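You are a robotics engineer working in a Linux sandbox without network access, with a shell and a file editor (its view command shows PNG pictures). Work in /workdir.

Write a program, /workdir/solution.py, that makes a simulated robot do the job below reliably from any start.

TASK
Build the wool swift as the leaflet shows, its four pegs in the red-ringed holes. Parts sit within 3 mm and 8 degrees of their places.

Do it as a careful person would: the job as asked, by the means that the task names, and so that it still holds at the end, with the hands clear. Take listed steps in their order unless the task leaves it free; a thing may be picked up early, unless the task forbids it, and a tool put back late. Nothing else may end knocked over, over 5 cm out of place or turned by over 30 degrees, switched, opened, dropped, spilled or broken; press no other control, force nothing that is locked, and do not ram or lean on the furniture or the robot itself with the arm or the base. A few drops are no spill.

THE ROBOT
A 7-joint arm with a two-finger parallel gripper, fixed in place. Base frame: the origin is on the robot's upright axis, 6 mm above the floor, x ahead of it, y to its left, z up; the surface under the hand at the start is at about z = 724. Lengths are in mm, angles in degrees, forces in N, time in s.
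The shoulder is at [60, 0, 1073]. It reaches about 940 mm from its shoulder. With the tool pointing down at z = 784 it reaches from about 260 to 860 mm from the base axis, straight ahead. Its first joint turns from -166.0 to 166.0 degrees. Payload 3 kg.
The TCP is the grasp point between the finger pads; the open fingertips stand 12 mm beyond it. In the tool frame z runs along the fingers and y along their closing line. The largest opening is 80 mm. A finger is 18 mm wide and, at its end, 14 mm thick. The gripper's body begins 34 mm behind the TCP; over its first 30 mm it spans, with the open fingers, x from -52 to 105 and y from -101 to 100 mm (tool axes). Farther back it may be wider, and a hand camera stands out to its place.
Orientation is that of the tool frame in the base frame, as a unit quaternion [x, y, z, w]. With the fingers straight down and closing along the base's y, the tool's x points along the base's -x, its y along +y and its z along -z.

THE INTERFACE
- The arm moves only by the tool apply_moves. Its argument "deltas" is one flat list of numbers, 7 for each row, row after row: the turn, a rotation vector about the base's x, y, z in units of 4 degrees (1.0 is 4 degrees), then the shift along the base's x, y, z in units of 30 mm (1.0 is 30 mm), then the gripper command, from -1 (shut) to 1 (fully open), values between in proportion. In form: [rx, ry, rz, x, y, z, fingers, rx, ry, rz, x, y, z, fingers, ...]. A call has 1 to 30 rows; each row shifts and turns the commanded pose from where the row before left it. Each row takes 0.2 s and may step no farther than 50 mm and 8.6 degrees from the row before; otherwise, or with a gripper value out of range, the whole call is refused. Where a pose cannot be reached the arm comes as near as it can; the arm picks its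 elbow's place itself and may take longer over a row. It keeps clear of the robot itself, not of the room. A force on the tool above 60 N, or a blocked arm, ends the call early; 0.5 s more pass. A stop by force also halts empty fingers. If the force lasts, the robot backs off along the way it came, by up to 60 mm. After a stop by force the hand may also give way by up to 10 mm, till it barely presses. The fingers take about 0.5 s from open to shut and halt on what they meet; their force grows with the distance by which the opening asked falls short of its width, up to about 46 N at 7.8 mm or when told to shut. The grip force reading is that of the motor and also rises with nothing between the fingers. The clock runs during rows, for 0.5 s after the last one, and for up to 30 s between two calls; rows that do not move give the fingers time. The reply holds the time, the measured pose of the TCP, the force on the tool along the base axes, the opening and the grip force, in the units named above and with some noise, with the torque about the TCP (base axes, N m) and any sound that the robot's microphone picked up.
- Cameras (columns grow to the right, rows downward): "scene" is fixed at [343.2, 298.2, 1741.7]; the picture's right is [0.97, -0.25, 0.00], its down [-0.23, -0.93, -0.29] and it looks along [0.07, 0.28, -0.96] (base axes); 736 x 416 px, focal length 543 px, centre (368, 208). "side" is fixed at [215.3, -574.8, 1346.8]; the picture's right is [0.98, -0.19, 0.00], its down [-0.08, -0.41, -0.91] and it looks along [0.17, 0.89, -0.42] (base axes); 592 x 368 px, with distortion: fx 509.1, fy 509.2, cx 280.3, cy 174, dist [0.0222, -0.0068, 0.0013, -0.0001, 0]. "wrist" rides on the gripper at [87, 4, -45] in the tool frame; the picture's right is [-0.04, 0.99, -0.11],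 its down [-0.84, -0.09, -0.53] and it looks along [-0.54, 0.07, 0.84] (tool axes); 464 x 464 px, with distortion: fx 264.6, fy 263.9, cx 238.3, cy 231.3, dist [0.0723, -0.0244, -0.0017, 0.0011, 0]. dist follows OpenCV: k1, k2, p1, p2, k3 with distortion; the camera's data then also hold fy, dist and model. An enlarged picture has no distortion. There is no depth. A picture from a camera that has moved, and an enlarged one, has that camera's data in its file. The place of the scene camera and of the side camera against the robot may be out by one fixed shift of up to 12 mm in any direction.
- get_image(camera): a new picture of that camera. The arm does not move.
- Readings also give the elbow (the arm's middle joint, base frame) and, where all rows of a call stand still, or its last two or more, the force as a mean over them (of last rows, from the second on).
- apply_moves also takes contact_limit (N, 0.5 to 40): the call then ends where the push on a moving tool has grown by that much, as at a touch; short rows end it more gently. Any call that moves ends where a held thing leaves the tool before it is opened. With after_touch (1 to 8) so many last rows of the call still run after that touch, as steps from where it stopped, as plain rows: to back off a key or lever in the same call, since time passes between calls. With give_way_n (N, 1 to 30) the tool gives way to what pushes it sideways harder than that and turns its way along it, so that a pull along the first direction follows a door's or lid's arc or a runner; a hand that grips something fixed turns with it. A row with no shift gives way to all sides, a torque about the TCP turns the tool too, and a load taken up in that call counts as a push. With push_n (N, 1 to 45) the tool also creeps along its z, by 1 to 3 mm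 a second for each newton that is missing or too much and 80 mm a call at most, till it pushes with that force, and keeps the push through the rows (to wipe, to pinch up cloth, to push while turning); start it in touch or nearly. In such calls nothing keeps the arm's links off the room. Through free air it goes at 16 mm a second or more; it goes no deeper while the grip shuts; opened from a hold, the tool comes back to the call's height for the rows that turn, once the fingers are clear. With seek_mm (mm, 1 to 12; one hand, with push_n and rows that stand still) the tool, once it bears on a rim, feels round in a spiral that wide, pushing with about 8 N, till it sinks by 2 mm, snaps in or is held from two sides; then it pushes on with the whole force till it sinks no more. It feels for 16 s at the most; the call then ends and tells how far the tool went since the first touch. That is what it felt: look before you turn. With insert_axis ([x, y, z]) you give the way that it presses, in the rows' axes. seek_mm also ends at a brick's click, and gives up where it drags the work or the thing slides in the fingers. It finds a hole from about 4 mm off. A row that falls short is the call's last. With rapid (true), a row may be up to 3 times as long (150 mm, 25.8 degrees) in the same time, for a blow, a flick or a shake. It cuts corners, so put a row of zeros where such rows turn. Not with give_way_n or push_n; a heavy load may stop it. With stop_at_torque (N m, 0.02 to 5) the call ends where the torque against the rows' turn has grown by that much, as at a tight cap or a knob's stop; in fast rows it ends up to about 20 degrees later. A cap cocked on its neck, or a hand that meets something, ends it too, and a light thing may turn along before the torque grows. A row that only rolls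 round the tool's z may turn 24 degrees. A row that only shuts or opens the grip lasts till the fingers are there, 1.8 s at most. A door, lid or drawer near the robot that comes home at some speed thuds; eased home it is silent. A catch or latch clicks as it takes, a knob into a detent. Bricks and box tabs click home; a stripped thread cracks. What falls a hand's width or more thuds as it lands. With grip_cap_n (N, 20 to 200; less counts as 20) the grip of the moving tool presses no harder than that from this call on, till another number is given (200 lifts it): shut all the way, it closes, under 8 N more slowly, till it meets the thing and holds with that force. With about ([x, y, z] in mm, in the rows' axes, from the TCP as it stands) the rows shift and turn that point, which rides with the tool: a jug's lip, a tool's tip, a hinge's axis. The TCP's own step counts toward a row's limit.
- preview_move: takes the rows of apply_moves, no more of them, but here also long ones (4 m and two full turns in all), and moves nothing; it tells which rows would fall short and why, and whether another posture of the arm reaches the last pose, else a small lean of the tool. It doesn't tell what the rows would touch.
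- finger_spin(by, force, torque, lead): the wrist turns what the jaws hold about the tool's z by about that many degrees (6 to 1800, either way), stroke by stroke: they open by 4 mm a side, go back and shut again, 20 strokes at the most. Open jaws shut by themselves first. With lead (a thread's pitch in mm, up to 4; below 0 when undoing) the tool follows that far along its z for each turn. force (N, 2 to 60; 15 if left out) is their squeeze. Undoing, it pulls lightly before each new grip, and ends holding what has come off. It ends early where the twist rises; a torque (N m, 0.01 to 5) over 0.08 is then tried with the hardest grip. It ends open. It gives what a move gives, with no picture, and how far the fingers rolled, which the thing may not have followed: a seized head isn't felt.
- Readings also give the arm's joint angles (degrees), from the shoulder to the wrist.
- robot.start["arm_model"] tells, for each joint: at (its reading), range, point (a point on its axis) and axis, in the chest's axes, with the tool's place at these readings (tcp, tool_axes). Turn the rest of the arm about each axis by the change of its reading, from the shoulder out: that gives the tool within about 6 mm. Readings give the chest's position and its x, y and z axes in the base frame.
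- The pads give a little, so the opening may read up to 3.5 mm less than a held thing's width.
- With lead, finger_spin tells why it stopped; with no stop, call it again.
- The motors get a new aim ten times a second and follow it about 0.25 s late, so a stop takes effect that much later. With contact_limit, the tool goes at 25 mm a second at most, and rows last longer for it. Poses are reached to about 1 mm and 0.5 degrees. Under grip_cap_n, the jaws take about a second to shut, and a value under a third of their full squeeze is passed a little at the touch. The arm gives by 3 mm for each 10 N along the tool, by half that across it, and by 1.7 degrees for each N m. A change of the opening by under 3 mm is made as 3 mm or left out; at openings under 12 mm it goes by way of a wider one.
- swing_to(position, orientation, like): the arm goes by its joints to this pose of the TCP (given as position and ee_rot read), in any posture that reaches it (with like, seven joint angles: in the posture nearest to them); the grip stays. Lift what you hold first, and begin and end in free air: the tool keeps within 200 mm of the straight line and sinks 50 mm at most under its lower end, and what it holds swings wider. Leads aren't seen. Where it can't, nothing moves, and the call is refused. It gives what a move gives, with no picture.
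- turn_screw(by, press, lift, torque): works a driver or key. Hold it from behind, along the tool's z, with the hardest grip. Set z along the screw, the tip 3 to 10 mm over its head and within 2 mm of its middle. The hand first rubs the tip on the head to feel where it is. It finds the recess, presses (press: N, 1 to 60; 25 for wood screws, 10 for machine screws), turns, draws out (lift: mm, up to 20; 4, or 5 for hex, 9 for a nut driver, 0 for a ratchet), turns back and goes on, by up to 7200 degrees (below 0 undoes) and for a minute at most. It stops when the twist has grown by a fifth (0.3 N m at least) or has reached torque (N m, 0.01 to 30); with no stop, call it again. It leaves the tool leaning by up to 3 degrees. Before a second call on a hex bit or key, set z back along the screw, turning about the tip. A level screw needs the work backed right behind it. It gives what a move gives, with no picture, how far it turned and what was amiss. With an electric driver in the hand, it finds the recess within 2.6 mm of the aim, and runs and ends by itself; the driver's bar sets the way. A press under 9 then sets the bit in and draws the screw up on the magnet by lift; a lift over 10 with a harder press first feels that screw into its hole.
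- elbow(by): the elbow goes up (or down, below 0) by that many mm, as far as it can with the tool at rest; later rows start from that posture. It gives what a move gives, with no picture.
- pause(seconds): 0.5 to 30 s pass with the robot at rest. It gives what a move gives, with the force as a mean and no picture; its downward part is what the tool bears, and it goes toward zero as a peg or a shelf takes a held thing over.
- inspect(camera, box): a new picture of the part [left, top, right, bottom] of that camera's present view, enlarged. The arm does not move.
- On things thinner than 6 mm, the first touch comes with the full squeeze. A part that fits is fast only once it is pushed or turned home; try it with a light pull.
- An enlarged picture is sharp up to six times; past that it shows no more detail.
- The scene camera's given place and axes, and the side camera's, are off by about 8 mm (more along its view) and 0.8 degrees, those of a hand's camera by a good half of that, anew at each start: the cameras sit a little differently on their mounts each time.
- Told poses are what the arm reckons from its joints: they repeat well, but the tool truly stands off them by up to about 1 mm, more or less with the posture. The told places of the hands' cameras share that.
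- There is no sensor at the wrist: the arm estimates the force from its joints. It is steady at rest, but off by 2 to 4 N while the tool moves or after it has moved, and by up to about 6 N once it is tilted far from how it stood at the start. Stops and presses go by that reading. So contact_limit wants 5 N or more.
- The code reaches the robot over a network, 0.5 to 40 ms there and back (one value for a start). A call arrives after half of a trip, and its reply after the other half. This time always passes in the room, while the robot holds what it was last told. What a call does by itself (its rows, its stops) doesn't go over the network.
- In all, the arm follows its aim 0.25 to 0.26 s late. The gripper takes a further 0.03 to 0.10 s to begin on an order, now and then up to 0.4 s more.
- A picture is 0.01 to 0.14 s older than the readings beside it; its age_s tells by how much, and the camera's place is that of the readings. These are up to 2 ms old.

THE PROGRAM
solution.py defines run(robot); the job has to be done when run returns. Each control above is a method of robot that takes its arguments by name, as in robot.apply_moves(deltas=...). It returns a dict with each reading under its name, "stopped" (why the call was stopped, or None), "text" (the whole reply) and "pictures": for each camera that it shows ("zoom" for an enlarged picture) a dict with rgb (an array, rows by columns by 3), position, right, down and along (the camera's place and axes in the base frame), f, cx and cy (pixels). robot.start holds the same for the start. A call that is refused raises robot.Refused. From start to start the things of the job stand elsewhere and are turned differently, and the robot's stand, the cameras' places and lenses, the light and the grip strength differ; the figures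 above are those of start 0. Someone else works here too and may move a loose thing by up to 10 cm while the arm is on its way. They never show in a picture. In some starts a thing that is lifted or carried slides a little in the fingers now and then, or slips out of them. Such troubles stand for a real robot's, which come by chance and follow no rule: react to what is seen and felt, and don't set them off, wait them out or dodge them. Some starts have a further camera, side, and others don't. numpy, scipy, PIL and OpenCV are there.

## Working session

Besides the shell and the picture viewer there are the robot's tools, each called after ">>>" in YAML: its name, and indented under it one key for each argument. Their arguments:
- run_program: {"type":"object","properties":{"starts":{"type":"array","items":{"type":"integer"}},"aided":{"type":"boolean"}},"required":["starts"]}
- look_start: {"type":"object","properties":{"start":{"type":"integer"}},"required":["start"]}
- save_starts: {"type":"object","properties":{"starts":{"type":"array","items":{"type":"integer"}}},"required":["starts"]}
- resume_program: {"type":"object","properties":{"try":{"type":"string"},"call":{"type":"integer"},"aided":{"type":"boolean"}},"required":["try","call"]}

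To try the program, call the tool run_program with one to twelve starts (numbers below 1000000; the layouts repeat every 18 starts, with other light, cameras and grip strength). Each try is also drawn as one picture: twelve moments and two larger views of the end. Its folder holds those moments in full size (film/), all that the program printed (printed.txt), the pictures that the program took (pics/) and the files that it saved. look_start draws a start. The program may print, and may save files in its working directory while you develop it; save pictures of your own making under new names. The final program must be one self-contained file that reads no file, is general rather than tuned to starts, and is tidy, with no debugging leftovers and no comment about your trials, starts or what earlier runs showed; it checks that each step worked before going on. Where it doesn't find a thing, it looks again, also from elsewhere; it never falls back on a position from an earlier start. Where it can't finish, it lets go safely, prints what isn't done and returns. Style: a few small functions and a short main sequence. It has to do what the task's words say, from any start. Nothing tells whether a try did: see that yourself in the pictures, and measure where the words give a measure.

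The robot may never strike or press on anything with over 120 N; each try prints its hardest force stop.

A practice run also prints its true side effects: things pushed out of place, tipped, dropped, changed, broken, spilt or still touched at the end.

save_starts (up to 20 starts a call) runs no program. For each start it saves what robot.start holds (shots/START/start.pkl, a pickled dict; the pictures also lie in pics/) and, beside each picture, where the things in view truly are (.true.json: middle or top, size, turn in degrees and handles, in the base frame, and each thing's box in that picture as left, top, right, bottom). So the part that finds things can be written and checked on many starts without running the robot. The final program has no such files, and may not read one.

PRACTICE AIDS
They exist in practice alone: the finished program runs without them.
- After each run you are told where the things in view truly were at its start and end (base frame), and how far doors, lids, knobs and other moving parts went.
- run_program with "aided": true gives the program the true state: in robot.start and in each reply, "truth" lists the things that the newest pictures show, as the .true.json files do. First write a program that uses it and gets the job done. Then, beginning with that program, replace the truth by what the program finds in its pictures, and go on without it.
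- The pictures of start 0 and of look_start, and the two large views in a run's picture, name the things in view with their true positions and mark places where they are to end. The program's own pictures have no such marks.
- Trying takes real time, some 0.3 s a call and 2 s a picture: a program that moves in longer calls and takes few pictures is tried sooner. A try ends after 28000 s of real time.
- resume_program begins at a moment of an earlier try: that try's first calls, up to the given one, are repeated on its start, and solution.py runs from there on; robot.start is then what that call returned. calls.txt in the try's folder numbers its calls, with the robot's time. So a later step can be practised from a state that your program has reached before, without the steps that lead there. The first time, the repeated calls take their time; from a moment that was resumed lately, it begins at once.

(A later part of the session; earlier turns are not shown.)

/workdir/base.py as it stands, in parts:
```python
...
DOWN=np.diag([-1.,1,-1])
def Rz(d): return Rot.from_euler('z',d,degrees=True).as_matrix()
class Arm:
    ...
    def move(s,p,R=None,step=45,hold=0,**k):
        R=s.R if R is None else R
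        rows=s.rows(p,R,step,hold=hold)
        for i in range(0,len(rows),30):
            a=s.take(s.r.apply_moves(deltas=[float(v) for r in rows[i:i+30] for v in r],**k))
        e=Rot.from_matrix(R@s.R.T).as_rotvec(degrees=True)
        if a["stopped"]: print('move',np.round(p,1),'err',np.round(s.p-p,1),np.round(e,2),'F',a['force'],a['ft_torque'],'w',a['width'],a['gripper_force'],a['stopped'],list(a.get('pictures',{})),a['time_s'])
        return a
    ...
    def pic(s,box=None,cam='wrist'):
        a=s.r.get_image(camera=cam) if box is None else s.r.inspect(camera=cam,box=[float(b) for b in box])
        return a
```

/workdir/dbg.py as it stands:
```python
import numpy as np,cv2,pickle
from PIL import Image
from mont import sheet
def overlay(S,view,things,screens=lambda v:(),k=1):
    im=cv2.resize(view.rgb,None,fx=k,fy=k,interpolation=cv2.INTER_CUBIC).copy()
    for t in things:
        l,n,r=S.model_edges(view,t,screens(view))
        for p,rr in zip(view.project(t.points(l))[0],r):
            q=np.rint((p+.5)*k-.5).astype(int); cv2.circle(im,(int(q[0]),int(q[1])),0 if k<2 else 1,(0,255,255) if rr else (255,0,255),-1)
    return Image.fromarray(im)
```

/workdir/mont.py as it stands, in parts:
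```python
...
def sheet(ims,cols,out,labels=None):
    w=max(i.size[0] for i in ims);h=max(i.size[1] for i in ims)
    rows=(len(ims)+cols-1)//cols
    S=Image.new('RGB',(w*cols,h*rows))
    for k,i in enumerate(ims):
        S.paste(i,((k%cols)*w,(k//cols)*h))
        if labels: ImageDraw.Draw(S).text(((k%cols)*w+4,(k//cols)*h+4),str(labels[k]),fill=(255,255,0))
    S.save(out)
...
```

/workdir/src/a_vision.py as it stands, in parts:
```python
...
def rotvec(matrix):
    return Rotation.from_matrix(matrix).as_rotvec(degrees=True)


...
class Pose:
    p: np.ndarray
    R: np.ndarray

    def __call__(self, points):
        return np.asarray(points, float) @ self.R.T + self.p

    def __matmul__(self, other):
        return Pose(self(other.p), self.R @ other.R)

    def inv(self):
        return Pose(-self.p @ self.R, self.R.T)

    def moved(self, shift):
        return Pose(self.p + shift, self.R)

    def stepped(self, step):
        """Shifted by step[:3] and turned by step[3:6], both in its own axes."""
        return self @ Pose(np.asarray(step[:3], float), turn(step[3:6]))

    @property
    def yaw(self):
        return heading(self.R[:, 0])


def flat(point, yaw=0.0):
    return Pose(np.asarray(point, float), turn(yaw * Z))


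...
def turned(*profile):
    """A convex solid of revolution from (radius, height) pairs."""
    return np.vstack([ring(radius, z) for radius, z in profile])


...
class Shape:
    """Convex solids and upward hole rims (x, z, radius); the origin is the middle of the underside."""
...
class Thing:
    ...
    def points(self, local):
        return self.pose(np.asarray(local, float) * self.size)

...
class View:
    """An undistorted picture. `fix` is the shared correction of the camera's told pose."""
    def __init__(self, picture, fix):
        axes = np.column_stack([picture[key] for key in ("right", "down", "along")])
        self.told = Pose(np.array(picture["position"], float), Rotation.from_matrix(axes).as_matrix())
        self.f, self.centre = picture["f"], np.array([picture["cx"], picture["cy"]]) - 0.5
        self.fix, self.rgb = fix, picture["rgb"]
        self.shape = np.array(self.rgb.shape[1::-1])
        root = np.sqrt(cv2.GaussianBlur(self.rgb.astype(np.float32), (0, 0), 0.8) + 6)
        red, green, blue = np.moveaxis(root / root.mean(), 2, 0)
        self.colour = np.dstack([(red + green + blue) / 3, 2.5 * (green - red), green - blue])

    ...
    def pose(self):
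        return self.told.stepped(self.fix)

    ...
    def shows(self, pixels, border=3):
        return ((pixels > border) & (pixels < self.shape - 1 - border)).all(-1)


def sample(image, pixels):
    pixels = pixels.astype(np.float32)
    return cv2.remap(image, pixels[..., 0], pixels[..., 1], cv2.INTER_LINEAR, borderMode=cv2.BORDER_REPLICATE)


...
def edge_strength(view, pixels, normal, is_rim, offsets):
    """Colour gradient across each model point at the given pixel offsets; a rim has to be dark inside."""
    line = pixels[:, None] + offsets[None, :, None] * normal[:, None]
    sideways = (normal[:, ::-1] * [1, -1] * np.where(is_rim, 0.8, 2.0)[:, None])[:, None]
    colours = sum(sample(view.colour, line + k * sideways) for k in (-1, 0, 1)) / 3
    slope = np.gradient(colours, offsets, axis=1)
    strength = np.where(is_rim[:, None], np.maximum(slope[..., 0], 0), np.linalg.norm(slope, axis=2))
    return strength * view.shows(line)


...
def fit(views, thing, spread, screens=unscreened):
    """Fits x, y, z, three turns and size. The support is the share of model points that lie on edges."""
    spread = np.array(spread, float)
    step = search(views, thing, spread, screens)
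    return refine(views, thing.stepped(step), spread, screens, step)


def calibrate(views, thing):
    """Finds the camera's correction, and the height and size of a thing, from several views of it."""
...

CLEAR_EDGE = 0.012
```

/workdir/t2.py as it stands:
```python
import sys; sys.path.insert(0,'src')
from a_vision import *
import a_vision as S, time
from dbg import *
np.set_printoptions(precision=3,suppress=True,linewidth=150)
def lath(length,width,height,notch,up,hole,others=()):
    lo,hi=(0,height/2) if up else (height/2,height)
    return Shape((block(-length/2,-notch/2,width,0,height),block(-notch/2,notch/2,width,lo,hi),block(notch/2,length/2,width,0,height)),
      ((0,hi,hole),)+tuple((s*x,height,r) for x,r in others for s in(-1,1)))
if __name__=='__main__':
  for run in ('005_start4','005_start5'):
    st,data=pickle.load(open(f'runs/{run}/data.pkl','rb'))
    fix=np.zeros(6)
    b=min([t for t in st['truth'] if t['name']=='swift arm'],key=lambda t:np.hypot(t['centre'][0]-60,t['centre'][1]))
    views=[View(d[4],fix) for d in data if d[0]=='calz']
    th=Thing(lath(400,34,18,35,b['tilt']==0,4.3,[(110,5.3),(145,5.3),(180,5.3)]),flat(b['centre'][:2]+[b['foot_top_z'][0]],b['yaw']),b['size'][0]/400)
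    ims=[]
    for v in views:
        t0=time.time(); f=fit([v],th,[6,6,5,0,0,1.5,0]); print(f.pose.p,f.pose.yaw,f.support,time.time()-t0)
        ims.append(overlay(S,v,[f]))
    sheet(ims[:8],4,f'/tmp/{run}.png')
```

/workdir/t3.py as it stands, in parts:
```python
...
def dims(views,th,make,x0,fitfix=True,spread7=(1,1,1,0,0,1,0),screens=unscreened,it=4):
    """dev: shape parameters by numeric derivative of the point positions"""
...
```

```bash
cd /workdir; cat > t4.py <<'E'
from t3 import *
def load(s):
    st,data=pickle.load(open(f'runs/006_start{s}/data.pkl','rb'))
    b=min([t for t in st['truth'] if t['name']=='swift arm'],key=lambda t:np.hypot(t['centre'][0]-60,t['centre'][1]))
    mk=lambda w=34,h=18,r0=4.2,r=5.9:lath(400,w,h,35,b['tilt']==0,r0,[(100,r),(140,r),(180,r)])
    th=Thing(mk(),flat(b['centre'][:2]+[b['foot_top_z'][0]],b['yaw']),.97)
    return st,data,b,mk,th
if __name__=='__main__':
 for s in (0,4,5,7):
   st,data,b,mk,th=load(s); print(b)
   for sel in ([0,1,2,3,5,6,7,9],[0,2,3,5,6,7,9],[0,2,3,5,6,8,10],range(12)):
    fix=np.zeros(6)
    views=[View(d[4],fix) for d in data if d[0]=='cal']; vs=[views[i] for i in sel]
    f=calibrate(vs,th); print(f.pose.p,round(f.pose.yaw,2),rotvec(f.pose.R)[:2],round(f.size,4),round(f.support,2),fix)
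   f=dims(vs,f,mk,[34,18,4.2,5.9],spread7=(1,1,1,.1,.1,1,.01)); print(f.size)
   for v in views+[View(d[4],fix) for d in data if d[0]=='conv']:
        g=fit([v],f,[1,1,0,0,0,.3,0]); P=[[140,0,18],[-140,0,18]]; d=(g.points(P)-f.points(P)); k=np.argmin(np.linalg.norm(f.points(P)-v.pose.p,axis=1)); print(d[k,:2].round(2),end=' ')
   print()
E
python3 t4.py
```

```text
{'name': 'swift arm', 'centre': [284.0, 745.0, 733.0], 'size': [394.0, 33.0, 18.0], 'yaw': 49.0, 'tilt': 0, 'foot_top_z': [724.0, 742.0]}
[283.788 744.425 722.334] 49.29 [0.252 0.183] 0.9843 0.93 [-0.212 -0.033 -0.703  0.207  0.097  0.009]
[283.59  744.636 723.561] 49.36 [0.321 0.312] 0.9846 0.92 [-0.896  0.801 -1.936  0.202  0.305  0.04 ]
[283.699 744.645 723.514] 49.36 [0.212 0.297] 0.9847 0.92 [-1.082  1.005 -1.957  0.238  0.331  0.052]
[283.744 744.514 723.029] 49.36 [-0.002  0.219] 0.9847 0.95 [-0.843  0.864 -1.556  0.292  0.276  0.054]
dims [34.195 17.458  4.434  5.913] pose [283.719 744.456 723.153] 49.353140459243505 fix [-0.817  0.753 -1.37   0.298  0.267  0.058] mad 0.3231865831036964 0.23278067263499352
0.9844606106483432
[-0.01 -0.04] [0.44 0.32] [-0.12  0.16] [-0.12  0.13] [0.21 0.18] [-0.13 -0.28] [ 0.2 -0.3] [-0.2  -0.05] [-0.06 -0.14] [-0.04  0.14] [0.1 0.1] [ 0.02 -0.03] [0.02 0.06] [ 0.04 -0.07] [-0.03 -0.16] 
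{'name': 'swift arm', 'centre': [260.0, 757.0, 732.0], 'size': [396.0, 34.0, 18.0], 'yaw': 53.0, 'tilt': 0, 'foot_top_z': [723.0, 741.0]}
[258.172 756.783 721.789] 52.95 [0.173 0.123] 0.9864 0.96 [-0.    -2.078  7.355  0.299 -0.155 -0.656]
[258.164 756.807 721.801] 52.95 [0.149 0.105] 0.9867 0.95 [-0.021 -2.049  7.347  0.303 -0.145 -0.665]
[258.392 756.8   721.529] 52.93 [0.159 0.174] 0.9872 0.94 [-0.023 -1.769  7.43   0.398 -0.182 -0.679]
[258.259 756.9   721.383] 52.95 [0.267 0.292] 0.9874 0.95 [-0.162 -1.615  7.432  0.454 -0.122 -0.669]
dims [34.166 17.694  4.474  5.933] pose [258.206 756.757 721.482] 52.94111256440036 fix [-0.128 -1.693  7.51   0.451 -0.136 -0.659] mad 0.295322553158236 0.17869827822272333
0.9864594018992069
[-0.23 -0.21] [0.04 0.04] [-0.01  0.01] [ 0.02 -0.  ] [0.11 0.09] [-0.22 -0.22] [0.44 0.25] [-0.13  0.05] [0.09 0.02] [-0.08  0.07] [-0.  -0.1] [-0.15 -0.1 ] [-0.19 -0.04] [-0.13 -0.11] [-0.15 -0.15] 
{'name': 'swift arm', 'centre': [481.0, -272.0, 745.0], 'size': [387.0, 33.0, 17.0], 'yaw': 82.0, 'tilt': 180, 'foot_top_z': [736.0, 753.0]}
[ 480.39  -272.861  734.955] 81.86 [-0.156 -0.071] 0.9715 0.98 [ 1.698 -0.256 10.075 -0.202 -0.29  -0.284]
[ 480.4   -272.807  734.964] 81.86 [-0.217 -0.13 ] 0.9713 0.98 [ 1.727 -0.238 10.059 -0.198 -0.291 -0.283]
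[ 480.189 -272.889  734.995] 81.78 [-0.078  0.019] 0.9715 0.92 [ 2.283  1.745 10.392  0.387 -0.468 -0.238]
[ 480.029 -272.841  734.992] 81.74 [0.079 0.168] 0.9713 0.94 [ 2.123  1.037 10.365  0.171 -0.427 -0.2  ]
dims [34.178 17.655  4.043  5.805] pose [ 480.101 -272.718  735.134] 81.75883380594358 fix [ 2.127  1.14  10.349  0.205 -0.419 -0.225] mad 0.30733873338957424 0.20127949710611037
0.9707397389276818
[-0.56 -0.  ] [ 0.02 -0.08] [ 0.27 -0.06] [ 0.06 -0.05] [ 0.01 -0.03] [-0.04  0.19] [-0.04  0.2 ] [0.07 0.08] [-0.03 -0.35] [-0.09  0.05] [0.02 0.03] [-0.22  0.02] [-0.04  0.19] [-0.35 -0.1 ] [-0.42 -0.24] 
{'name': 'swift arm', 'centre': [303.0, 694.0, 741.0], 'size': [374.0, 32.0, 17.0], 'yaw': 33.0, 'tilt': 0, 'foot_top_z': [732.0, 749.0]}
[304.324 694.337 732.088] 33.33 [0.073 0.035] 0.9391 0.94 [-2.237 -0.388  5.438 -0.09  -0.25   0.033]
[304.253 694.253 732.168] 33.33 [-0.1   -0.024] 0.9388 0.95 [-2.105 -0.242  5.411 -0.05  -0.271  0.014]
[303.639 694.36  731.787] 33.48 [0.18  0.256] 0.9372 0.95 [-3.461  0.066  5.348  0.025  0.09   0.059]
[303.935 694.036 731.82 ] 33.28 [0.436 0.279] 0.9367 0.92 [-3.454 -0.143  5.439 -0.024  0.051  0.209]
dims [34.451 17.944  4.207  5.692] pose [303.752 693.994 731.837] 33.31785944680051 fix [-2.962  0.434  5.353  0.151 -0.057  0.115] mad 0.3468850866256793 0.19346984640645043
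0.9352033986458108
[0.14 0.21] [0.43 0.28] [-0.16 -0.01] [-0.09 -0.08] [0.1  0.08] [ 0.19 -0.01] [-0.06 -0.09] [-0.02  0.1 ] [-0.38 -0.32] [-0.03  0.01] [-0.14 -0.1 ] [-0.28  0.31] [0.18 0.4 ] [-0.4  0.3] [-0.67  0.56] 
```

```bash
cd /workdir; cat > t5.py <<'E'
from t4 import *
ims=[]
for s in (0,4,5,7):
    st,data,b,mk,th=load(s)
    fix=np.zeros(6)
    ps=[d[4] for d in data if d[0]=='cal'][-1:]+[d[4] for d in data if d[0]=='conv']
    vs=[View(p,fix) for p in ps]
    print(s,{k:v for k,v in st['pictures']['wrist'].items() if k in('f','fy','cx','cy','dist')})
    ref=vs[-1]
    for p,v in zip(ps,vs):
        u=np.stack(np.meshgrid(np.arange(464),np.arange(464)),-1)
        w=(u-ref.centre)/ref.f*v.f+v.centre
        a=cv2.GaussianBlur(sample(v.rgb.astype(np.float32).mean(2),w),(0,0),2); bb=cv2.GaussianBlur(ref.rgb.astype(np.float32).mean(2),(0,0),np.hypot(2,.6*ref.f/v.f))
        M=cv2.findTransformECC(bb[20:-20,20:-20],a[20:-20,20:-20],np.eye(2,3,dtype=np.float32),cv2.MOTION_AFFINE)[1]
        print('  ',p['position'],p['along'],p['f'],p['cx'],p['cy'],'shift in 5x px',M@[212,212,1]-212,M[0,0],M[1,1])
    f=calibrate([View(d[4],fix) for d in data if d[0]=='cal'],th)
    ims+=[overlay(S,vs[-1],[f]),overlay(S,vs[-2],[f])]
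sheet(ims,4,'/tmp/s.png')
E
python3 t5.py
```

```text
0 {'f': 264.6, 'cx': 238.3, 'cy': 231.3, 'fy': 263.9, 'dist': array([ 0.072, -0.024, -0.002,  0.001,  0.   ])}
   [169.8 552.8 907.7] [ 0.037  0.54  -0.841] 457.0 277.8 260.9 shift in 5x px [0.266 0.726] 1.0011572 0.99888146
   [169.8 552.8 907.7] [ 0.037  0.54  -0.841] 274.2 238.3 230.3 shift in 5x px [0.383 1.566] 1.0026118 0.9988954
   [169.8 552.8 907.7] [ 0.037  0.54  -0.841] 798.2 314.1 284.7 shift in 5x px [0.05 0.19] 1.0019355 0.99983495
   [169.8 552.8 907.6] [ 0.037  0.54  -0.841] 1325.4 369.7 320.7 shift in 5x px [ 0.001 -0.   ] 1.0000205 0.9999589
4 {'f': 279.4, 'cx': 218.1, 'cy': 227.4, 'fy': 280.0, 'dist': array([0.02 , 0.008, 0.   , 0.001, 0.   ])}
   [159.4 555.7 905.9] [ 0.138  0.472 -0.871] 477.5 208.5 236.3 shift in 5x px [0.113 0.775] 1.000458 0.99932945
   [159.4 555.7 905.9] [ 0.138  0.472 -0.871] 284.2 218.9 227.6 shift in 5x px [0.332 1.243] 1.001464 0.9999087
   [159.4 555.7 905.9] [ 0.138  0.472 -0.871] 839.6 189.9 239.7 shift in 5x px [0.148 0.267] 1.0001277 1.000452
   [159.4 555.7 905.9] [ 0.138  0.472 -0.871] 1397.2 162.0 245.0 shift in 5x px [-0.     0.005] 1.0000203 1.0000777
5 {'f': 238.5, 'cx': 237.2, 'cy': 239.5, 'fy': 237.9, 'dist': array([ 0.012, -0.006, -0.   , -0.001,  0.   ])}
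   [ 413.  -114.2  924.6] [ 0.537 -0.092 -0.839] 405.9 245.4 268.3 shift in 5x px [1.045 0.08 ] 1.0012841 0.9987083
   [ 413.  -114.2  924.6] [ 0.537 -0.092 -0.839] 238.0 236.5 239.2 shift in 5x px [1.482 0.77 ] 1.002765 1.0003482
   [ 413.  -114.2  924.5] [ 0.537 -0.092 -0.839] 715.3 256.1 296.5 shift in 5x px [ 0.277 -0.002] 1.0003388 1.000848
   [ 413.  -114.2  924.5] [ 0.537 -0.092 -0.839] 1190.9 272.2 339.8 shift in 5x px [-0.    -0.001] 0.99999666 0.9999542
7 {'f': 230.2, 'cx': 233.5, 'cy': 231.8, 'fy': 230.8, 'dist': array([ 0.025,  0.007,  0.002, -0.   ,  0.   ])}
   [101.5 634.3 920.2] [ 0.467 -0.238 -0.852] 395.5 186.5 273.1 shift in 5x px [0.362 1.096] 1.0003726 0.9959829
   [101.5 634.3 920.2] [ 0.467 -0.238 -0.852] 237.2 233.2 232.6 shift in 5x px [0.152 1.795] 1.0024017 0.99571484
   [101.5 634.3 920.2] [ 0.467 -0.238 -0.852] 693.0 150.9 305.1 shift in 5x px [0.047 0.239] 1.00191 0.9997458
   [101.5 634.4 920.2] [ 0.467 -0.238 -0.852] 1153.5 96.6 353.8 shift in 5x px [-0.001 -0.002] 1.0000267 0.9999443
```

View /tmp/s.png

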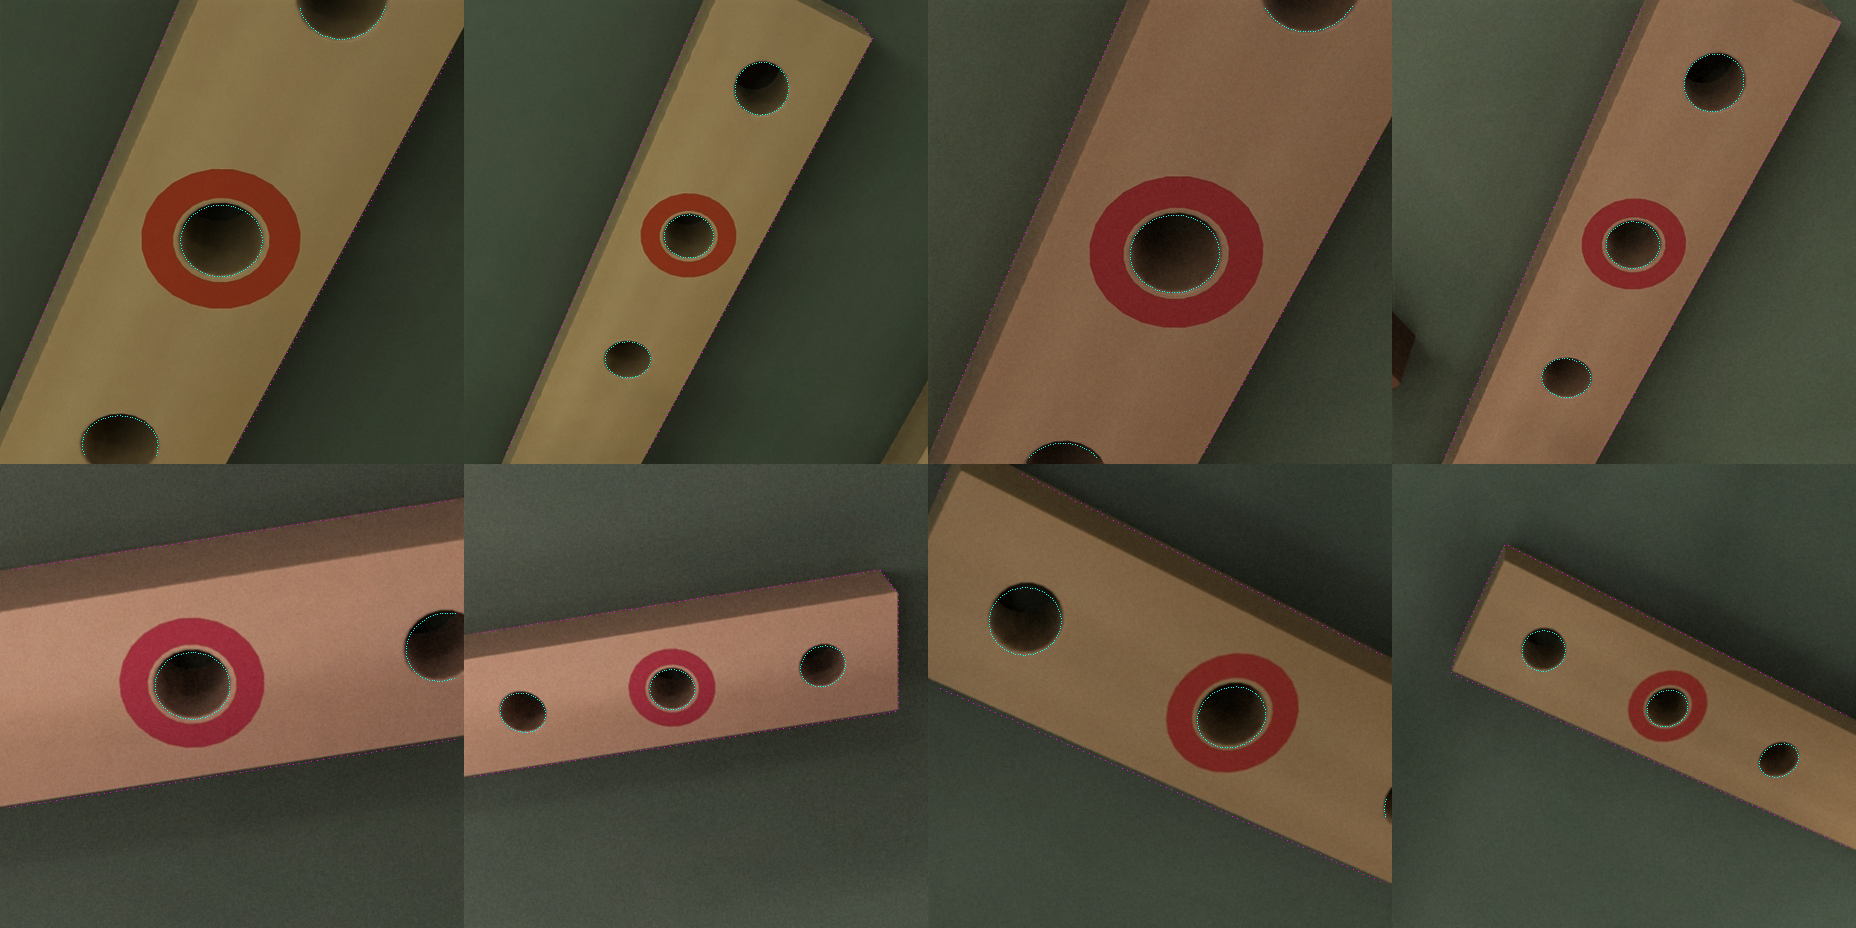

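```bash
cd /workdir; cat > solution.py <<'E'
import sys; sys.path.insert(0,'/workdir'); sys.path.insert(0,'/workdir/src')
from base import *
def run(robot):
    A=Arm(robot); data=[]
    a=np.degrees(np.arctan2(597,583)) if robot.start['position'][1]<0 else 48
    A.move(np.r_[A.p[:2],1100]); R=Rz(a)@DOWN@Rot.from_euler('y',-20,degrees=True).as_matrix()
    A.move(np.array([60,0,1060])+Rz(a)[:,0]*720,R,hold=3)
    for b in [None,[0,0,464,464],[116,116,348,348],[116.5,116.3,348.5,348.3],[100,50,332,282],[0,0,232,232],[232,100,464,332],[174,174,290,290],[100,100,254,254],[100,100,255,255],[82,82,382,382],[50,50,350,350],[150,200,242.8,292.8],[150,200,243,293],[120,120,393,393],[116,100,348,300],None]:
        r=A.pic(b); data.append((b,list(r['pictures'].values())[0],r['text']))
    pickle.dump(data,open('data.pkl','wb'))
E
cat > t6.py <<'E'
from t2 import *
import glob
for f in sorted(glob.glob('runs/007*/data.pkl')):
    data=pickle.load(open(f,'rb')); raw=data[0][1]; print({k:v for k,v in raw.items() if k in('f','fy','cx','cy','dist')})
    K=np.array([[raw['f'],0,raw['cx']-.5],[0,raw['fy'],raw['cy']-.5],[0,0,1]])
    for b,p,t in data[1:-1]:
        K2=np.array([[p['f'],0,p['cx']-.5],[0,p['f'],p['cy']-.5],[0,0,1]])
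        mx,my=cv2.initUndistortRectifyMap(K,np.array(raw['dist']),None,K2,(464,464),cv2.CV_32FC1)
        k=p['f']/raw['f']
        a=cv2.remap(raw['rgb'].astype(np.float32).mean(2),mx,my,cv2.INTER_CUBIC); bb=p['rgb'].astype(np.float32).mean(2)
        a=cv2.GaussianBlur(a,(0,0),k)-cv2.GaussianBlur(a,(0,0),6*k); bb=cv2.GaussianBlur(bb,(0,0),k*1.2)-cv2.GaussianBlur(bb,(0,0),6*k)
        cc,M=cv2.findTransformECC(bb[20:-20,20:-20],a[20:-20,20:-20],np.eye(2,3,dtype=np.float32),cv2.MOTION_AFFINE)
        print('  ',b,p['f'],p['cx'],p['cy'],'shift',(M@[212,212,1]-212)/k,'scale %.4f %.4f cc %.3f'%(M[0,0],M[1,1],cc),t[:12])
E
```

```text
(no output)
```

>>> run_program:
  starts: [7,6]
  aided: true

```text
start 7: the program ran to its end; ended at 5 s after 19 calls; force stops 0; side effects: none; picture: runs/007_start7/film.png
truly, at the start (base frame, mm): swift base bar middle [369.0, 482.0, 742.0], turned -145.0 degrees; swift cross bar middle [526.0, 295.0, 742.0], turned 59.0 degrees; steel spindle middle [582.0, 178.0, 768.0], turned -51.0 degrees; swift spacer disc middle [595.0, 36.0, 742.0], turned -72.0 degrees; swift arm middle [303.0, 694.0, 741.0], turned 33.0 degrees; swift arm middle [181.0, 757.0, 741.0], turned 44.0 degrees; swift peg middle [642.0, 257.0, 787.0], turned -51.0 degrees; swift peg middle [673.0, 220.0, 787.0], turned -51.0 degrees; swift peg middle [682.0, 290.0, 787.0], turned -51.0 degrees; swift peg middle [713.0, 252.0, 787.0], turned -51.0 degrees
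truly, at the end (base frame, mm): swift base bar middle [369.0, 482.0, 742.0], turned -145.0 degrees; swift cross bar middle [526.0, 295.0, 742.0], turned 59.0 degrees; steel spindle middle [582.0, 178.0, 768.0], turned -51.0 degrees; swift spacer disc middle [595.0, 36.0, 742.0], turned -72.0 degrees; swift arm middle [303.0, 694.0, 741.0], turned 33.0 degrees; swift arm middle [181.0, 757.0, 741.0], turned 44.0 degrees; swift peg middle [642.0, 257.0, 787.0], turned -51.0 degrees; swift peg middle [673.0, 220.0, 787.0], turned -51.0 degrees; swift peg middle [682.0, 290.0, 787.0], turned -51.0 degrees; swift peg middle [713.0, 252.0, 787.0], turned -51.0 degrees; wool swift leaflet middle [643.0, 597.0, 871.0], turned -53.0 degrees

start 6: the program ran to its end; ended at 4 s after 19 calls; force stops 0; side effects: none; picture: runs/007_start6/film.png
truly, at the start (base frame, mm): 
truly, at the end (base frame, mm):
```

```bash
cd /workdir; python3 t6.py
```

```text
{'f': 225.7, 'cx': 238.3, 'cy': 229.3, 'fy': 226.2, 'dist': array([ 0.008, -0.003,  0.   ,  0.001,  0.   ])}
   [0, 0, 464, 464] 226.3 238.8 229.3 shift [ 0.041 -0.066] scale 1.0000 1.0001 cc 0.992 1.00 times; 
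   [116, 116, 348, 348] 452.4 244.6 226.7 shift [-0.001  0.068] scale 1.0005 1.0006 cc 0.995 2.00 times; 
   [116.5, 116.3, 348.5, 348.3] 452.4 243.7 226.0 shift [0.047 0.052] scale 1.0005 1.0005 cc 0.995 2.00 times; 
   [100, 50, 332, 282] 452.6 276.5 358.0 shift [-0.005 -0.003] scale 1.0005 1.0011 cc 0.995 2.01 times; 
   [0, 0, 232, 232] 451.6 476.6 457.9 shift [ 0.025 -0.067] scale 1.0008 1.0016 cc 0.993 2.00 times; 
   [232, 100, 464, 332] 453.4 13.0 258.6 shift [0.079 0.116] scale 1.0006 1.0008 cc 0.992 2.01 times; 
   [174, 174, 290, 290] 903.8 257.2 221.3 shift [0.036 0.12 ] scale 0.9999 0.9995 cc 0.996 4.00 times; 
   [100, 100, 254, 254] 681.1 416.5 389.1 shift [0.009 0.099] scale 1.0009 1.0008 cc 0.995 3.02 times; 
   [100, 100, 255, 255] 676.7 413.8 386.5 shift [0.007 0.072] scale 1.0008 1.0009 cc 0.995 3.00 times; 
   [82, 82, 382, 382] 350.2 241.8 227.9 shift [-0.017  0.059] scale 1.0006 1.0010 cc 0.994 1.55 times; 
   [50, 50, 350, 350] 350.1 291.1 277.0 shift [-0.031  0.01 ] scale 1.0005 1.0007 cc 0.995 1.55 times; 
   [150, 200, 242.8, 292.8] 1130.0 441.4 146.6 shift [0.04  0.113] scale 0.9993 1.0001 cc 0.996 5.01 times; 
   [150, 200, 243, 293] 1127.0 440.2 146.4 shift [0.035 0.11 ] scale 0.9993 1.0001 cc 0.996 4.99 times; 
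   [120, 120, 393, 393] 384.8 201.3 186.1 shift [0.029 0.115] scale 1.0004 1.0011 cc 0.993 1.70 times; 
   [116, 100, 348, 300] 452.4 244.6 290.3 shift [0.01  0.047] scale 1.0006 1.0008 cc 0.995 2.00 times; 
{'f': 230.2, 'cx': 233.5, 'cy': 231.8, 'fy': 230.8, 'dist': array([ 0.025,  0.007,  0.002, -0.   ,  0.   ])}
   [0, 0, 464, 464] 237.2 233.2 232.6 shift [ 0.03  -0.041] scale 0.9997 0.9998 cc 0.994 1.03 times; 
   [116, 116, 348, 348] 463.5 234.8 232.0 shift [0.026 0.109] scale 1.0001 0.9999 cc 0.994 2.01 times; 
   [116.5, 116.3, 348.5, 348.3] 463.5 233.8 231.4 shift [0.008 0.091] scale 1.0001 0.9999 cc 0.994 2.01 times; 
   [100, 50, 332, 282] 464.5 266.4 361.8 shift [0.027 0.074] scale 1.0002 1.0008 cc 0.994 2.02 times; 
   [0, 0, 232, 232] 473.6 466.2 463.4 shift [0.025 0.047] scale 1.0003 1.0006 cc 0.985 2.06 times; 
   [232, 100, 464, 332] 464.6 7.5 263.6 shift [0.008 0.154] scale 0.9998 1.0003 cc 0.991 2.02 times; 
   [174, 174, 290, 290] 922.6 237.9 231.4 shift [-0.015  0.167] scale 0.9986 0.9994 cc 0.995 4.01 times; 
   [100, 100, 254, 254] 699.1 401.5 396.6 shift [0.008 0.15 ] scale 1.0004 1.0001 cc 0.994 3.04 times; 
   [100, 100, 255, 255] 694.8 398.9 394.2 shift [-0.038  0.201] scale 1.0006 1.0003 cc 0.994 3.02 times; 
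   [82, 82, 382, 382] 360.2 234.1 232.3 shift [-0.047  0.164] scale 1.0001 1.0000 cc 0.995 1.56 times; 
   [50, 50, 350, 350] 361.1 282.4 280.5 shift [-0.122  0.153] scale 1.0006 1.0007 cc 0.995 1.57 times; 
   [150, 200, 242.8, 292.8] 1154.4 417.1 159.3 shift [-0.018  0.198] scale 0.9987 0.9976 cc 0.995 5.01 times; 
   [150, 200, 243, 293] 1152.4 416.4 158.8 shift [-0.015  0.193] scale 0.9988 0.9976 cc 0.995 5.01 times; 
   [120, 120, 393, 393] 395.5 193.6 191.5 shift [-0.009  0.186] scale 1.0004 1.0003 cc 0.993 1.72 times; 
   [116, 100, 348, 300] 463.5 234.8 295.2 shift [-0.065  0.206] scale 1.0003 1.0004 cc 0.995 2.01 times; 
```

```bash
cd /workdir; cat > t7.py <<'E'
from t4 import *
import io,contextlib
def edge_strength_g(gam):
    def init(self,picture,fix,_o=View.__init__):
        _o(self,picture,fix)
        self.light=cv2.GaussianBlur(((self.rgb.astype(np.float32)+4)/259)**gam,(0,0),0.8)
    def es(view, pixels, normal, is_rim, offsets):
        line = pixels[:, None] + offsets[None, :, None] * normal[:, None]
        sideways = (normal[:, ::-1] * [1, -1] * np.where(is_rim, 0.8, 2.0)[:, None])[:, None]
        c = sum(sample(view.light, line + k * sideways) for k in (-1, 0, 1)) / 3
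        c = c/ (c.mean((1,2),keepdims=True)*gam*2)
        c = c@np.array([[1/3,1/3,1/3],[-2.5,2.5,0],[0,1,-1]]).T
        slope = np.gradient(c, offsets, axis=1)
        return np.where(is_rim[:, None], np.maximum(slope[..., 0], 0), np.linalg.norm(slope, axis=2))*view.shows(line)
    return init,es
o=View.__init__
for gam in (.5,1,1.5,2.2):
  View.__init__=o
  View.__init__,S.edge_strength=edge_strength_g(gam)
  print('gamma',gam)
  for s in (0,4,5,7):
    st,data,b,mk,th=load(s); fix=np.zeros(6)
    vs=[View(d[4],fix) for d in data if d[0]=='cal']
    f=calibrate(vs,th)
    f=dims(vs,f,mk,[34,18,4.2,5.9],spread7=(1,1,1,.1,.1,1,.01),it=3); print('    ',f.size)
E
python3 t7.py
```

```text
gamma 0.5
dims [34.136 17.45   4.491  5.957] pose [283.653 744.414 723.233] 49.35921842743241 fix [-0.868  0.772 -1.378  0.294  0.283  0.058] mad 0.30941456034245796 0.2245543099565657
     0.9839614483264308
dims [34.103 17.695  4.527  5.969] pose [258.191 756.744 721.489] 52.94403737615654 fix [-0.124 -1.688  7.514  0.45  -0.138 -0.66 ] mad 0.2713077102232183 0.1649543014091538
     0.9863151313936185
dims [34.107 17.682  3.997  5.852] pose [ 480.085 -272.578  735.181] 81.74958256655698 fix [ 2.037  0.595 10.289  0.033 -0.393 -0.217] mad 0.2671826895249336 0.2060371662165634
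     0.9697098215630704
dims [34.38  17.909  4.25   5.738] pose [303.728 693.976 731.88 ] 33.32019650963209 fix [-2.968  0.42   5.343  0.143 -0.055  0.113] mad 0.3298361013640622 0.1818742701729743
     0.9349846407111726
gamma 1
dims [34.076 17.429  4.518  6.   ] pose [283.534 744.367 723.364] 49.38221001655531 fix [-0.938  0.788 -1.337  0.29   0.306  0.042] mad 0.30609726078364813 0.2149918012839258
     0.9831603592016576
dims [34.041 17.662  4.567  6.009] pose [258.185 756.746 721.595] 52.94721154066764 fix [-0.124 -1.64   7.437  0.45  -0.139 -0.659] mad 0.2584616129350444 0.16049931101569784
     0.9862814455120363
dims [34.061 17.502  3.957  5.938] pose [ 480.073 -272.722  735.183] 81.76735812027879 fix [ 2.2    1.566 10.387  0.332 -0.438 -0.227] mad 0.2662937534529024 0.18711077390480668
     0.970589494441788
dims [34.239 17.763  4.357  5.832] pose [303.712 693.91  732.056] 33.321248273253154 fix [-2.967  0.407  5.305  0.129 -0.053  0.115] mad 0.29758521453232006 0.1708259519818615
     0.934654893298131
gamma 1.5
dims [34.012 17.421  4.547  6.035] pose [283.409 744.313 723.449] 49.40826486998086 fix [-0.993  0.779 -1.264  0.285  0.326  0.025] mad 0.30548573471168033 0.1964993879759349
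     0.9823359497953715
dims [33.976 17.672  4.605  6.044] pose [258.179 756.726 721.618] 52.9439988005671 fix [-0.127 -1.623  7.412  0.449 -0.139 -0.657] mad 0.25230624770608834 0.16873036931464291
     0.9861374667488038
dims [33.976 17.389  4.043  6.005] pose [ 480.084 -272.66   735.281] 81.76635680757627 fix [ 2.18   1.51  10.387  0.312 -0.429 -0.229] mad 0.2726099077214483 0.18929931342954973
     0.9700424979946016
dims [34.1   17.665  4.434  5.922] pose [303.684 693.84  732.181] 33.31610145358828 fix [-2.995  0.37   5.279  0.109 -0.045  0.123] mad 0.289142430432198 0.18064309209346877
     0.9342071998725165
gamma 2.2
dims [33.942 17.378  4.595  6.075] pose [283.349 744.263 723.549] 49.41640540729219 fix [-1.081  0.757 -1.243  0.274  0.352  0.027] mad 0.3042958424991924 0.20688577459570887
     0.9817566301382441
dims [33.899 17.677  4.66   6.085] pose [258.159 756.69  721.654] 52.94394237218133 fix [-0.141 -1.61   7.403  0.449 -0.135 -0.656] mad 0.24650795343467205 0.1807179686668598
     0.9858444095072266
dims [33.864 17.308  4.327  6.076] pose [ 480.083 -272.545  735.397] 81.7593878389383 fix [ 2.132  1.194 10.361  0.211 -0.413 -0.228] mad 0.23988143460116176 0.18985864658372348
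     0.9691171366595517
dims [33.918 17.549  4.56   6.017] pose [303.655 693.783 732.346] 33.31812890863077 fix [-3.101  0.27   5.247  0.068 -0.014  0.131] mad 0.2970286442170831 0.18543907863829606
     0.9338321716865319
```

```bash
cd /workdir; python3 - <<'E'
s=open('src/a_vision.py').read()
a=s.index('        root = np.sqrt'); b=s.index('    @property\n    def pose')
s=s[:a]+'''        self.light = cv2.GaussianBlur((self.rgb.astype(np.float32) + 12) ** 2, (0, 0), 0.8)

'''+s[b:]
s=s.replace('''    colours = sum(sample(view.colour, line + k * sideways) for k in (-1, 0, 1)) / 3
    slope = np.gradient(colours, offsets, axis=1)
''','''    light = sum(sample(view.light, line + k * sideways) for k in (-1, 0, 1))
    around = ndimage.uniform_filter1d(light.mean(2), 21, axis=1, mode="nearest")
    slope = np.gradient(light @ COLOUR_AXES.T, offsets, axis=1) / around[..., None]
''').replace('CLEAR_EDGE = 0.012','CLEAR_EDGE = 0.05\nCOLOUR_AXES = np.array([[1 / 3, 1 / 3, 1 / 3], [-2.5, 2.5, 0], [0, 1, -1]])')
open('src/a_vision.py','w').write(s)
E
cat > t8.py <<'E'
from t4 import *
ims=[]
for s in (0,4,5,7):
    st,data,b,mk,th=load(s); fix=np.zeros(6); print('start',s)
    V=lambda tag:[View(d[4],fix) for d in data if d[0]==tag]
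    f=calibrate(V('cal'),th); size=f.size
    T=lambda n:[t for t in st['truth'] if t['name']==n]
    def thing(t,shape): return Thing(shape,flat(t['centre'][:2]+[t['foot_top_z'][0]],t['yaw']),size)
    for n in ('swift base bar','swift cross bar'):
        m=lambda L,w,h,no,r:lath(L,w,h,no,n=='swift base bar',r); x0=[290,44,20,45,4.6]
        g=fit(V(n),thing(T(n)[0],m(*x0)),[2,2,2,0,0,1,0]); print(n,g.support,end=' '); g=dims(V(n),g,m,x0,False)
        if s==4: ims.append(overlay(S,V(n)[3],[g]))
    m=lambda R,h,c,r:Shape((turned((R,0),(R,h-c),(R-c,h)),),((0,h,r),)); x0=[21.5,20,.8,5.5]
    g=fit(V('disc'),thing(T('swift spacer disc')[0],m(*x0)),[2,2,2,0,0,0,0]); print('disc',g.support,end=' '); g=dims(V('disc'),g,m,x0,False,(1,1,1,0,0,0,0))
    if s in(4,7): ims.append(overlay(S,V('disc')[0],[g]))
    m=lambda R,h,c:Shape((turned((R,0),(R,h-c),(R-c,h)),),()); x0=[4,68,1]
    g=fit(V('spindle'),thing(T('steel spindle')[0],m(*x0)),[2,2,1,0,0,0,0]); print('spindle',g.support,end=' '); g=dims(V('spindle'),g,m,x0,False,(1,1,0,.5,.5,0,0))
    ims.append(overlay(S,V('spindle')[1],[g]))
    for t in T('swift peg')[:2]:
        m=lambda r,R,h1,h2,h3,h,rt:Shape((turned((5.5,0),(5.5,16)),turned((r,16),(r,h1)),turned((r,h1),(R,h2),(R,h3),(rt,h))),()); x0=[8,11,94,98,104,109,7]
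        g=fit(V('peg'),thing(t,m(*x0)),[2,2,1,0,0,0,0]); print('peg',g.support,end=' '); g=dims(V('peg'),g,m,x0,False,(1,1,0,.5,.5,0,0))
    ims.append(overlay(S,V('peg')[1],[g]))
sheet(ims,4,'/tmp/s.png')
E
python3 t8.py | sed 's/fix.*mad/mad/'
```

```text
start 0
swift base bar 0.9404714924759968 dims [289.975  43.835  19.91   45.374   4.449] pose [377.135 529.433 723.681] 121.49346966536764 mad 0.22178588271123012 0.1837886656203156
swift cross bar 0.9422663965074876 dims [289.566  43.831  19.145  44.485   4.456] pose [353.869 363.105 724.66 ] 134.80606292587586 mad 0.2087873900271779 0.1366901234512687
disc 0.4759247821928146 dims [21.486 22.427  1.616  5.518] pose [553.418 227.874 721.922] -149.0 mad 1.1703548409683842 0.9733452921758077
spindle 0.6197805204855319 dims [ 3.992 67.967  1.034] pose [632.259 271.151 726.584] -40.000068945397594 mad 0 0.4815160031548173
peg 0.8471515942965389 dims [  7.815  10.981  94.     98.241 103.938 109.      7.   ] pose [662.426 368.373 727.487] -44.0000680515009 mad 0 0.43823891896420913
peg 0.7743277698301231 dims [  7.938  10.946  94.     98.237 104.056 109.078   7.201] pose [699.878 333.195 727.388] -44.000000774749154 mad 0 0.28637920134359324
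start 4
swift base bar 0.8692173376154626 dims [288.727  43.551  20.392  45.371   4.431] pose [305.187 540.455 721.778] 109.40626314004797 mad 0.19947817572804621 0.2766905356283322
swift cross bar 0.9592782157010746 dims [290.567  44.079  19.703  45.152   4.465] pose [489.271 625.955 721.212] -66.5480087109424 mad 0.23354924964704013 0.12152778658033218
disc 0.3617692429360519 dims [22.083 20.408  3.131  5.538] pose [567.594 380.544 723.111] -140.0 mad 0.9782448879887908 0.288951650231328
spindle 0.6479412343183151 dims [ 4.003 67.934  1.065] pose [591.24  242.922 725.415] -45.99998996940569 mad 0 0.3442353763651338
peg 0.8631128345093727 dims [  8.01   10.917  94.     98.068 104.119 109.037   7.15 ] pose [634.242 352.261 726.241] -26.99997255504717 mad 0 0.1799934993578063
peg 0.9293119944507721 dims [  7.902  10.902  94.     97.943 104.259 108.854   6.937] pose [677.065 291.381 726.272] -46.000002853060536 mad 0 0.16624384918880786
start 5
swift base bar 0.9048456054219209 dims [289.661  43.743  20.396  45.264   4.433] pose [797.99  -62.725 734.234] 45.389808112547215 mad 0.20831082442537396 0.24558599269064188
swift cross bar 0.909013914677418 dims [288.159  43.49   19.967  45.097   4.415] pose [716.534 364.767 735.672] 171.24207482623493 mad 0.3301435197017043 0.20574235220167533
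disc 0.5568771491525115 dims [21.944 20.061  2.963  5.476] pose [ 727.613 -470.047  737.143] -40.99999999999999 mad 0.8029593383617445 0.24511480441564462
spindle 0.5584018236813736 dims [ 3.976 67.881  1.132] pose [ 567.592 -339.253  738.307] -94.9997547402295 mad 0 0.588539874824767
peg 0.6703082255871042 dims [  8.076  10.867  94.     98.01  104.124 109.      7.   ] pose [ 665.451 -322.881  739.071] -94.99990135055842 mad 0 0.5471168048293401
peg 0.6763408797959519 dims [  7.916  10.932  94.002  98.147 103.418 109.061   7.219] pose [ 660.983 -373.377  739.116] -94.99956509575485 mad 0 0.4819055554971029
start 7
swift base bar 0.9168324268943285 dims [290.39   43.668  20.193  45.924   4.277] pose [368.853 483.25  731.322] -145.49965203260226 mad 0.23207677475314992 0.18576355166966574
swift cross bar 0.9593168484486173 dims [291.558  43.433  19.996  45.35    4.002] pose [527.971 293.934 729.75 ] 59.20445771104249 mad 0.17576597222323573 0.10273720844815115
disc 0.8171687001306105 dims [21.785 19.14   1.38   5.769] pose [594.707  36.179 731.442] -72.0 mad 0.25119262270007964 0.3527264695694632
spindle 0.6447560613849223 dims [ 3.872 66.877  1.242] pose [579.594 179.572 734.808] -51.00010440770474 mad 0 0.7823077149396532
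peg 0.766202317128661 dims [  8.2    11.153  93.61   97.904 103.988 108.988   6.988] pose [640.751 257.101 735.519] -50.99985296973901 mad 0 0.1693297987035708
peg 0.5797004370609157 dims [  6.433  11.092  93.937  98.092 104.092 109.092   7.092] pose [671.69  218.757 735.931] -50.99978352867766 mad 0 0.22040179397288812
```

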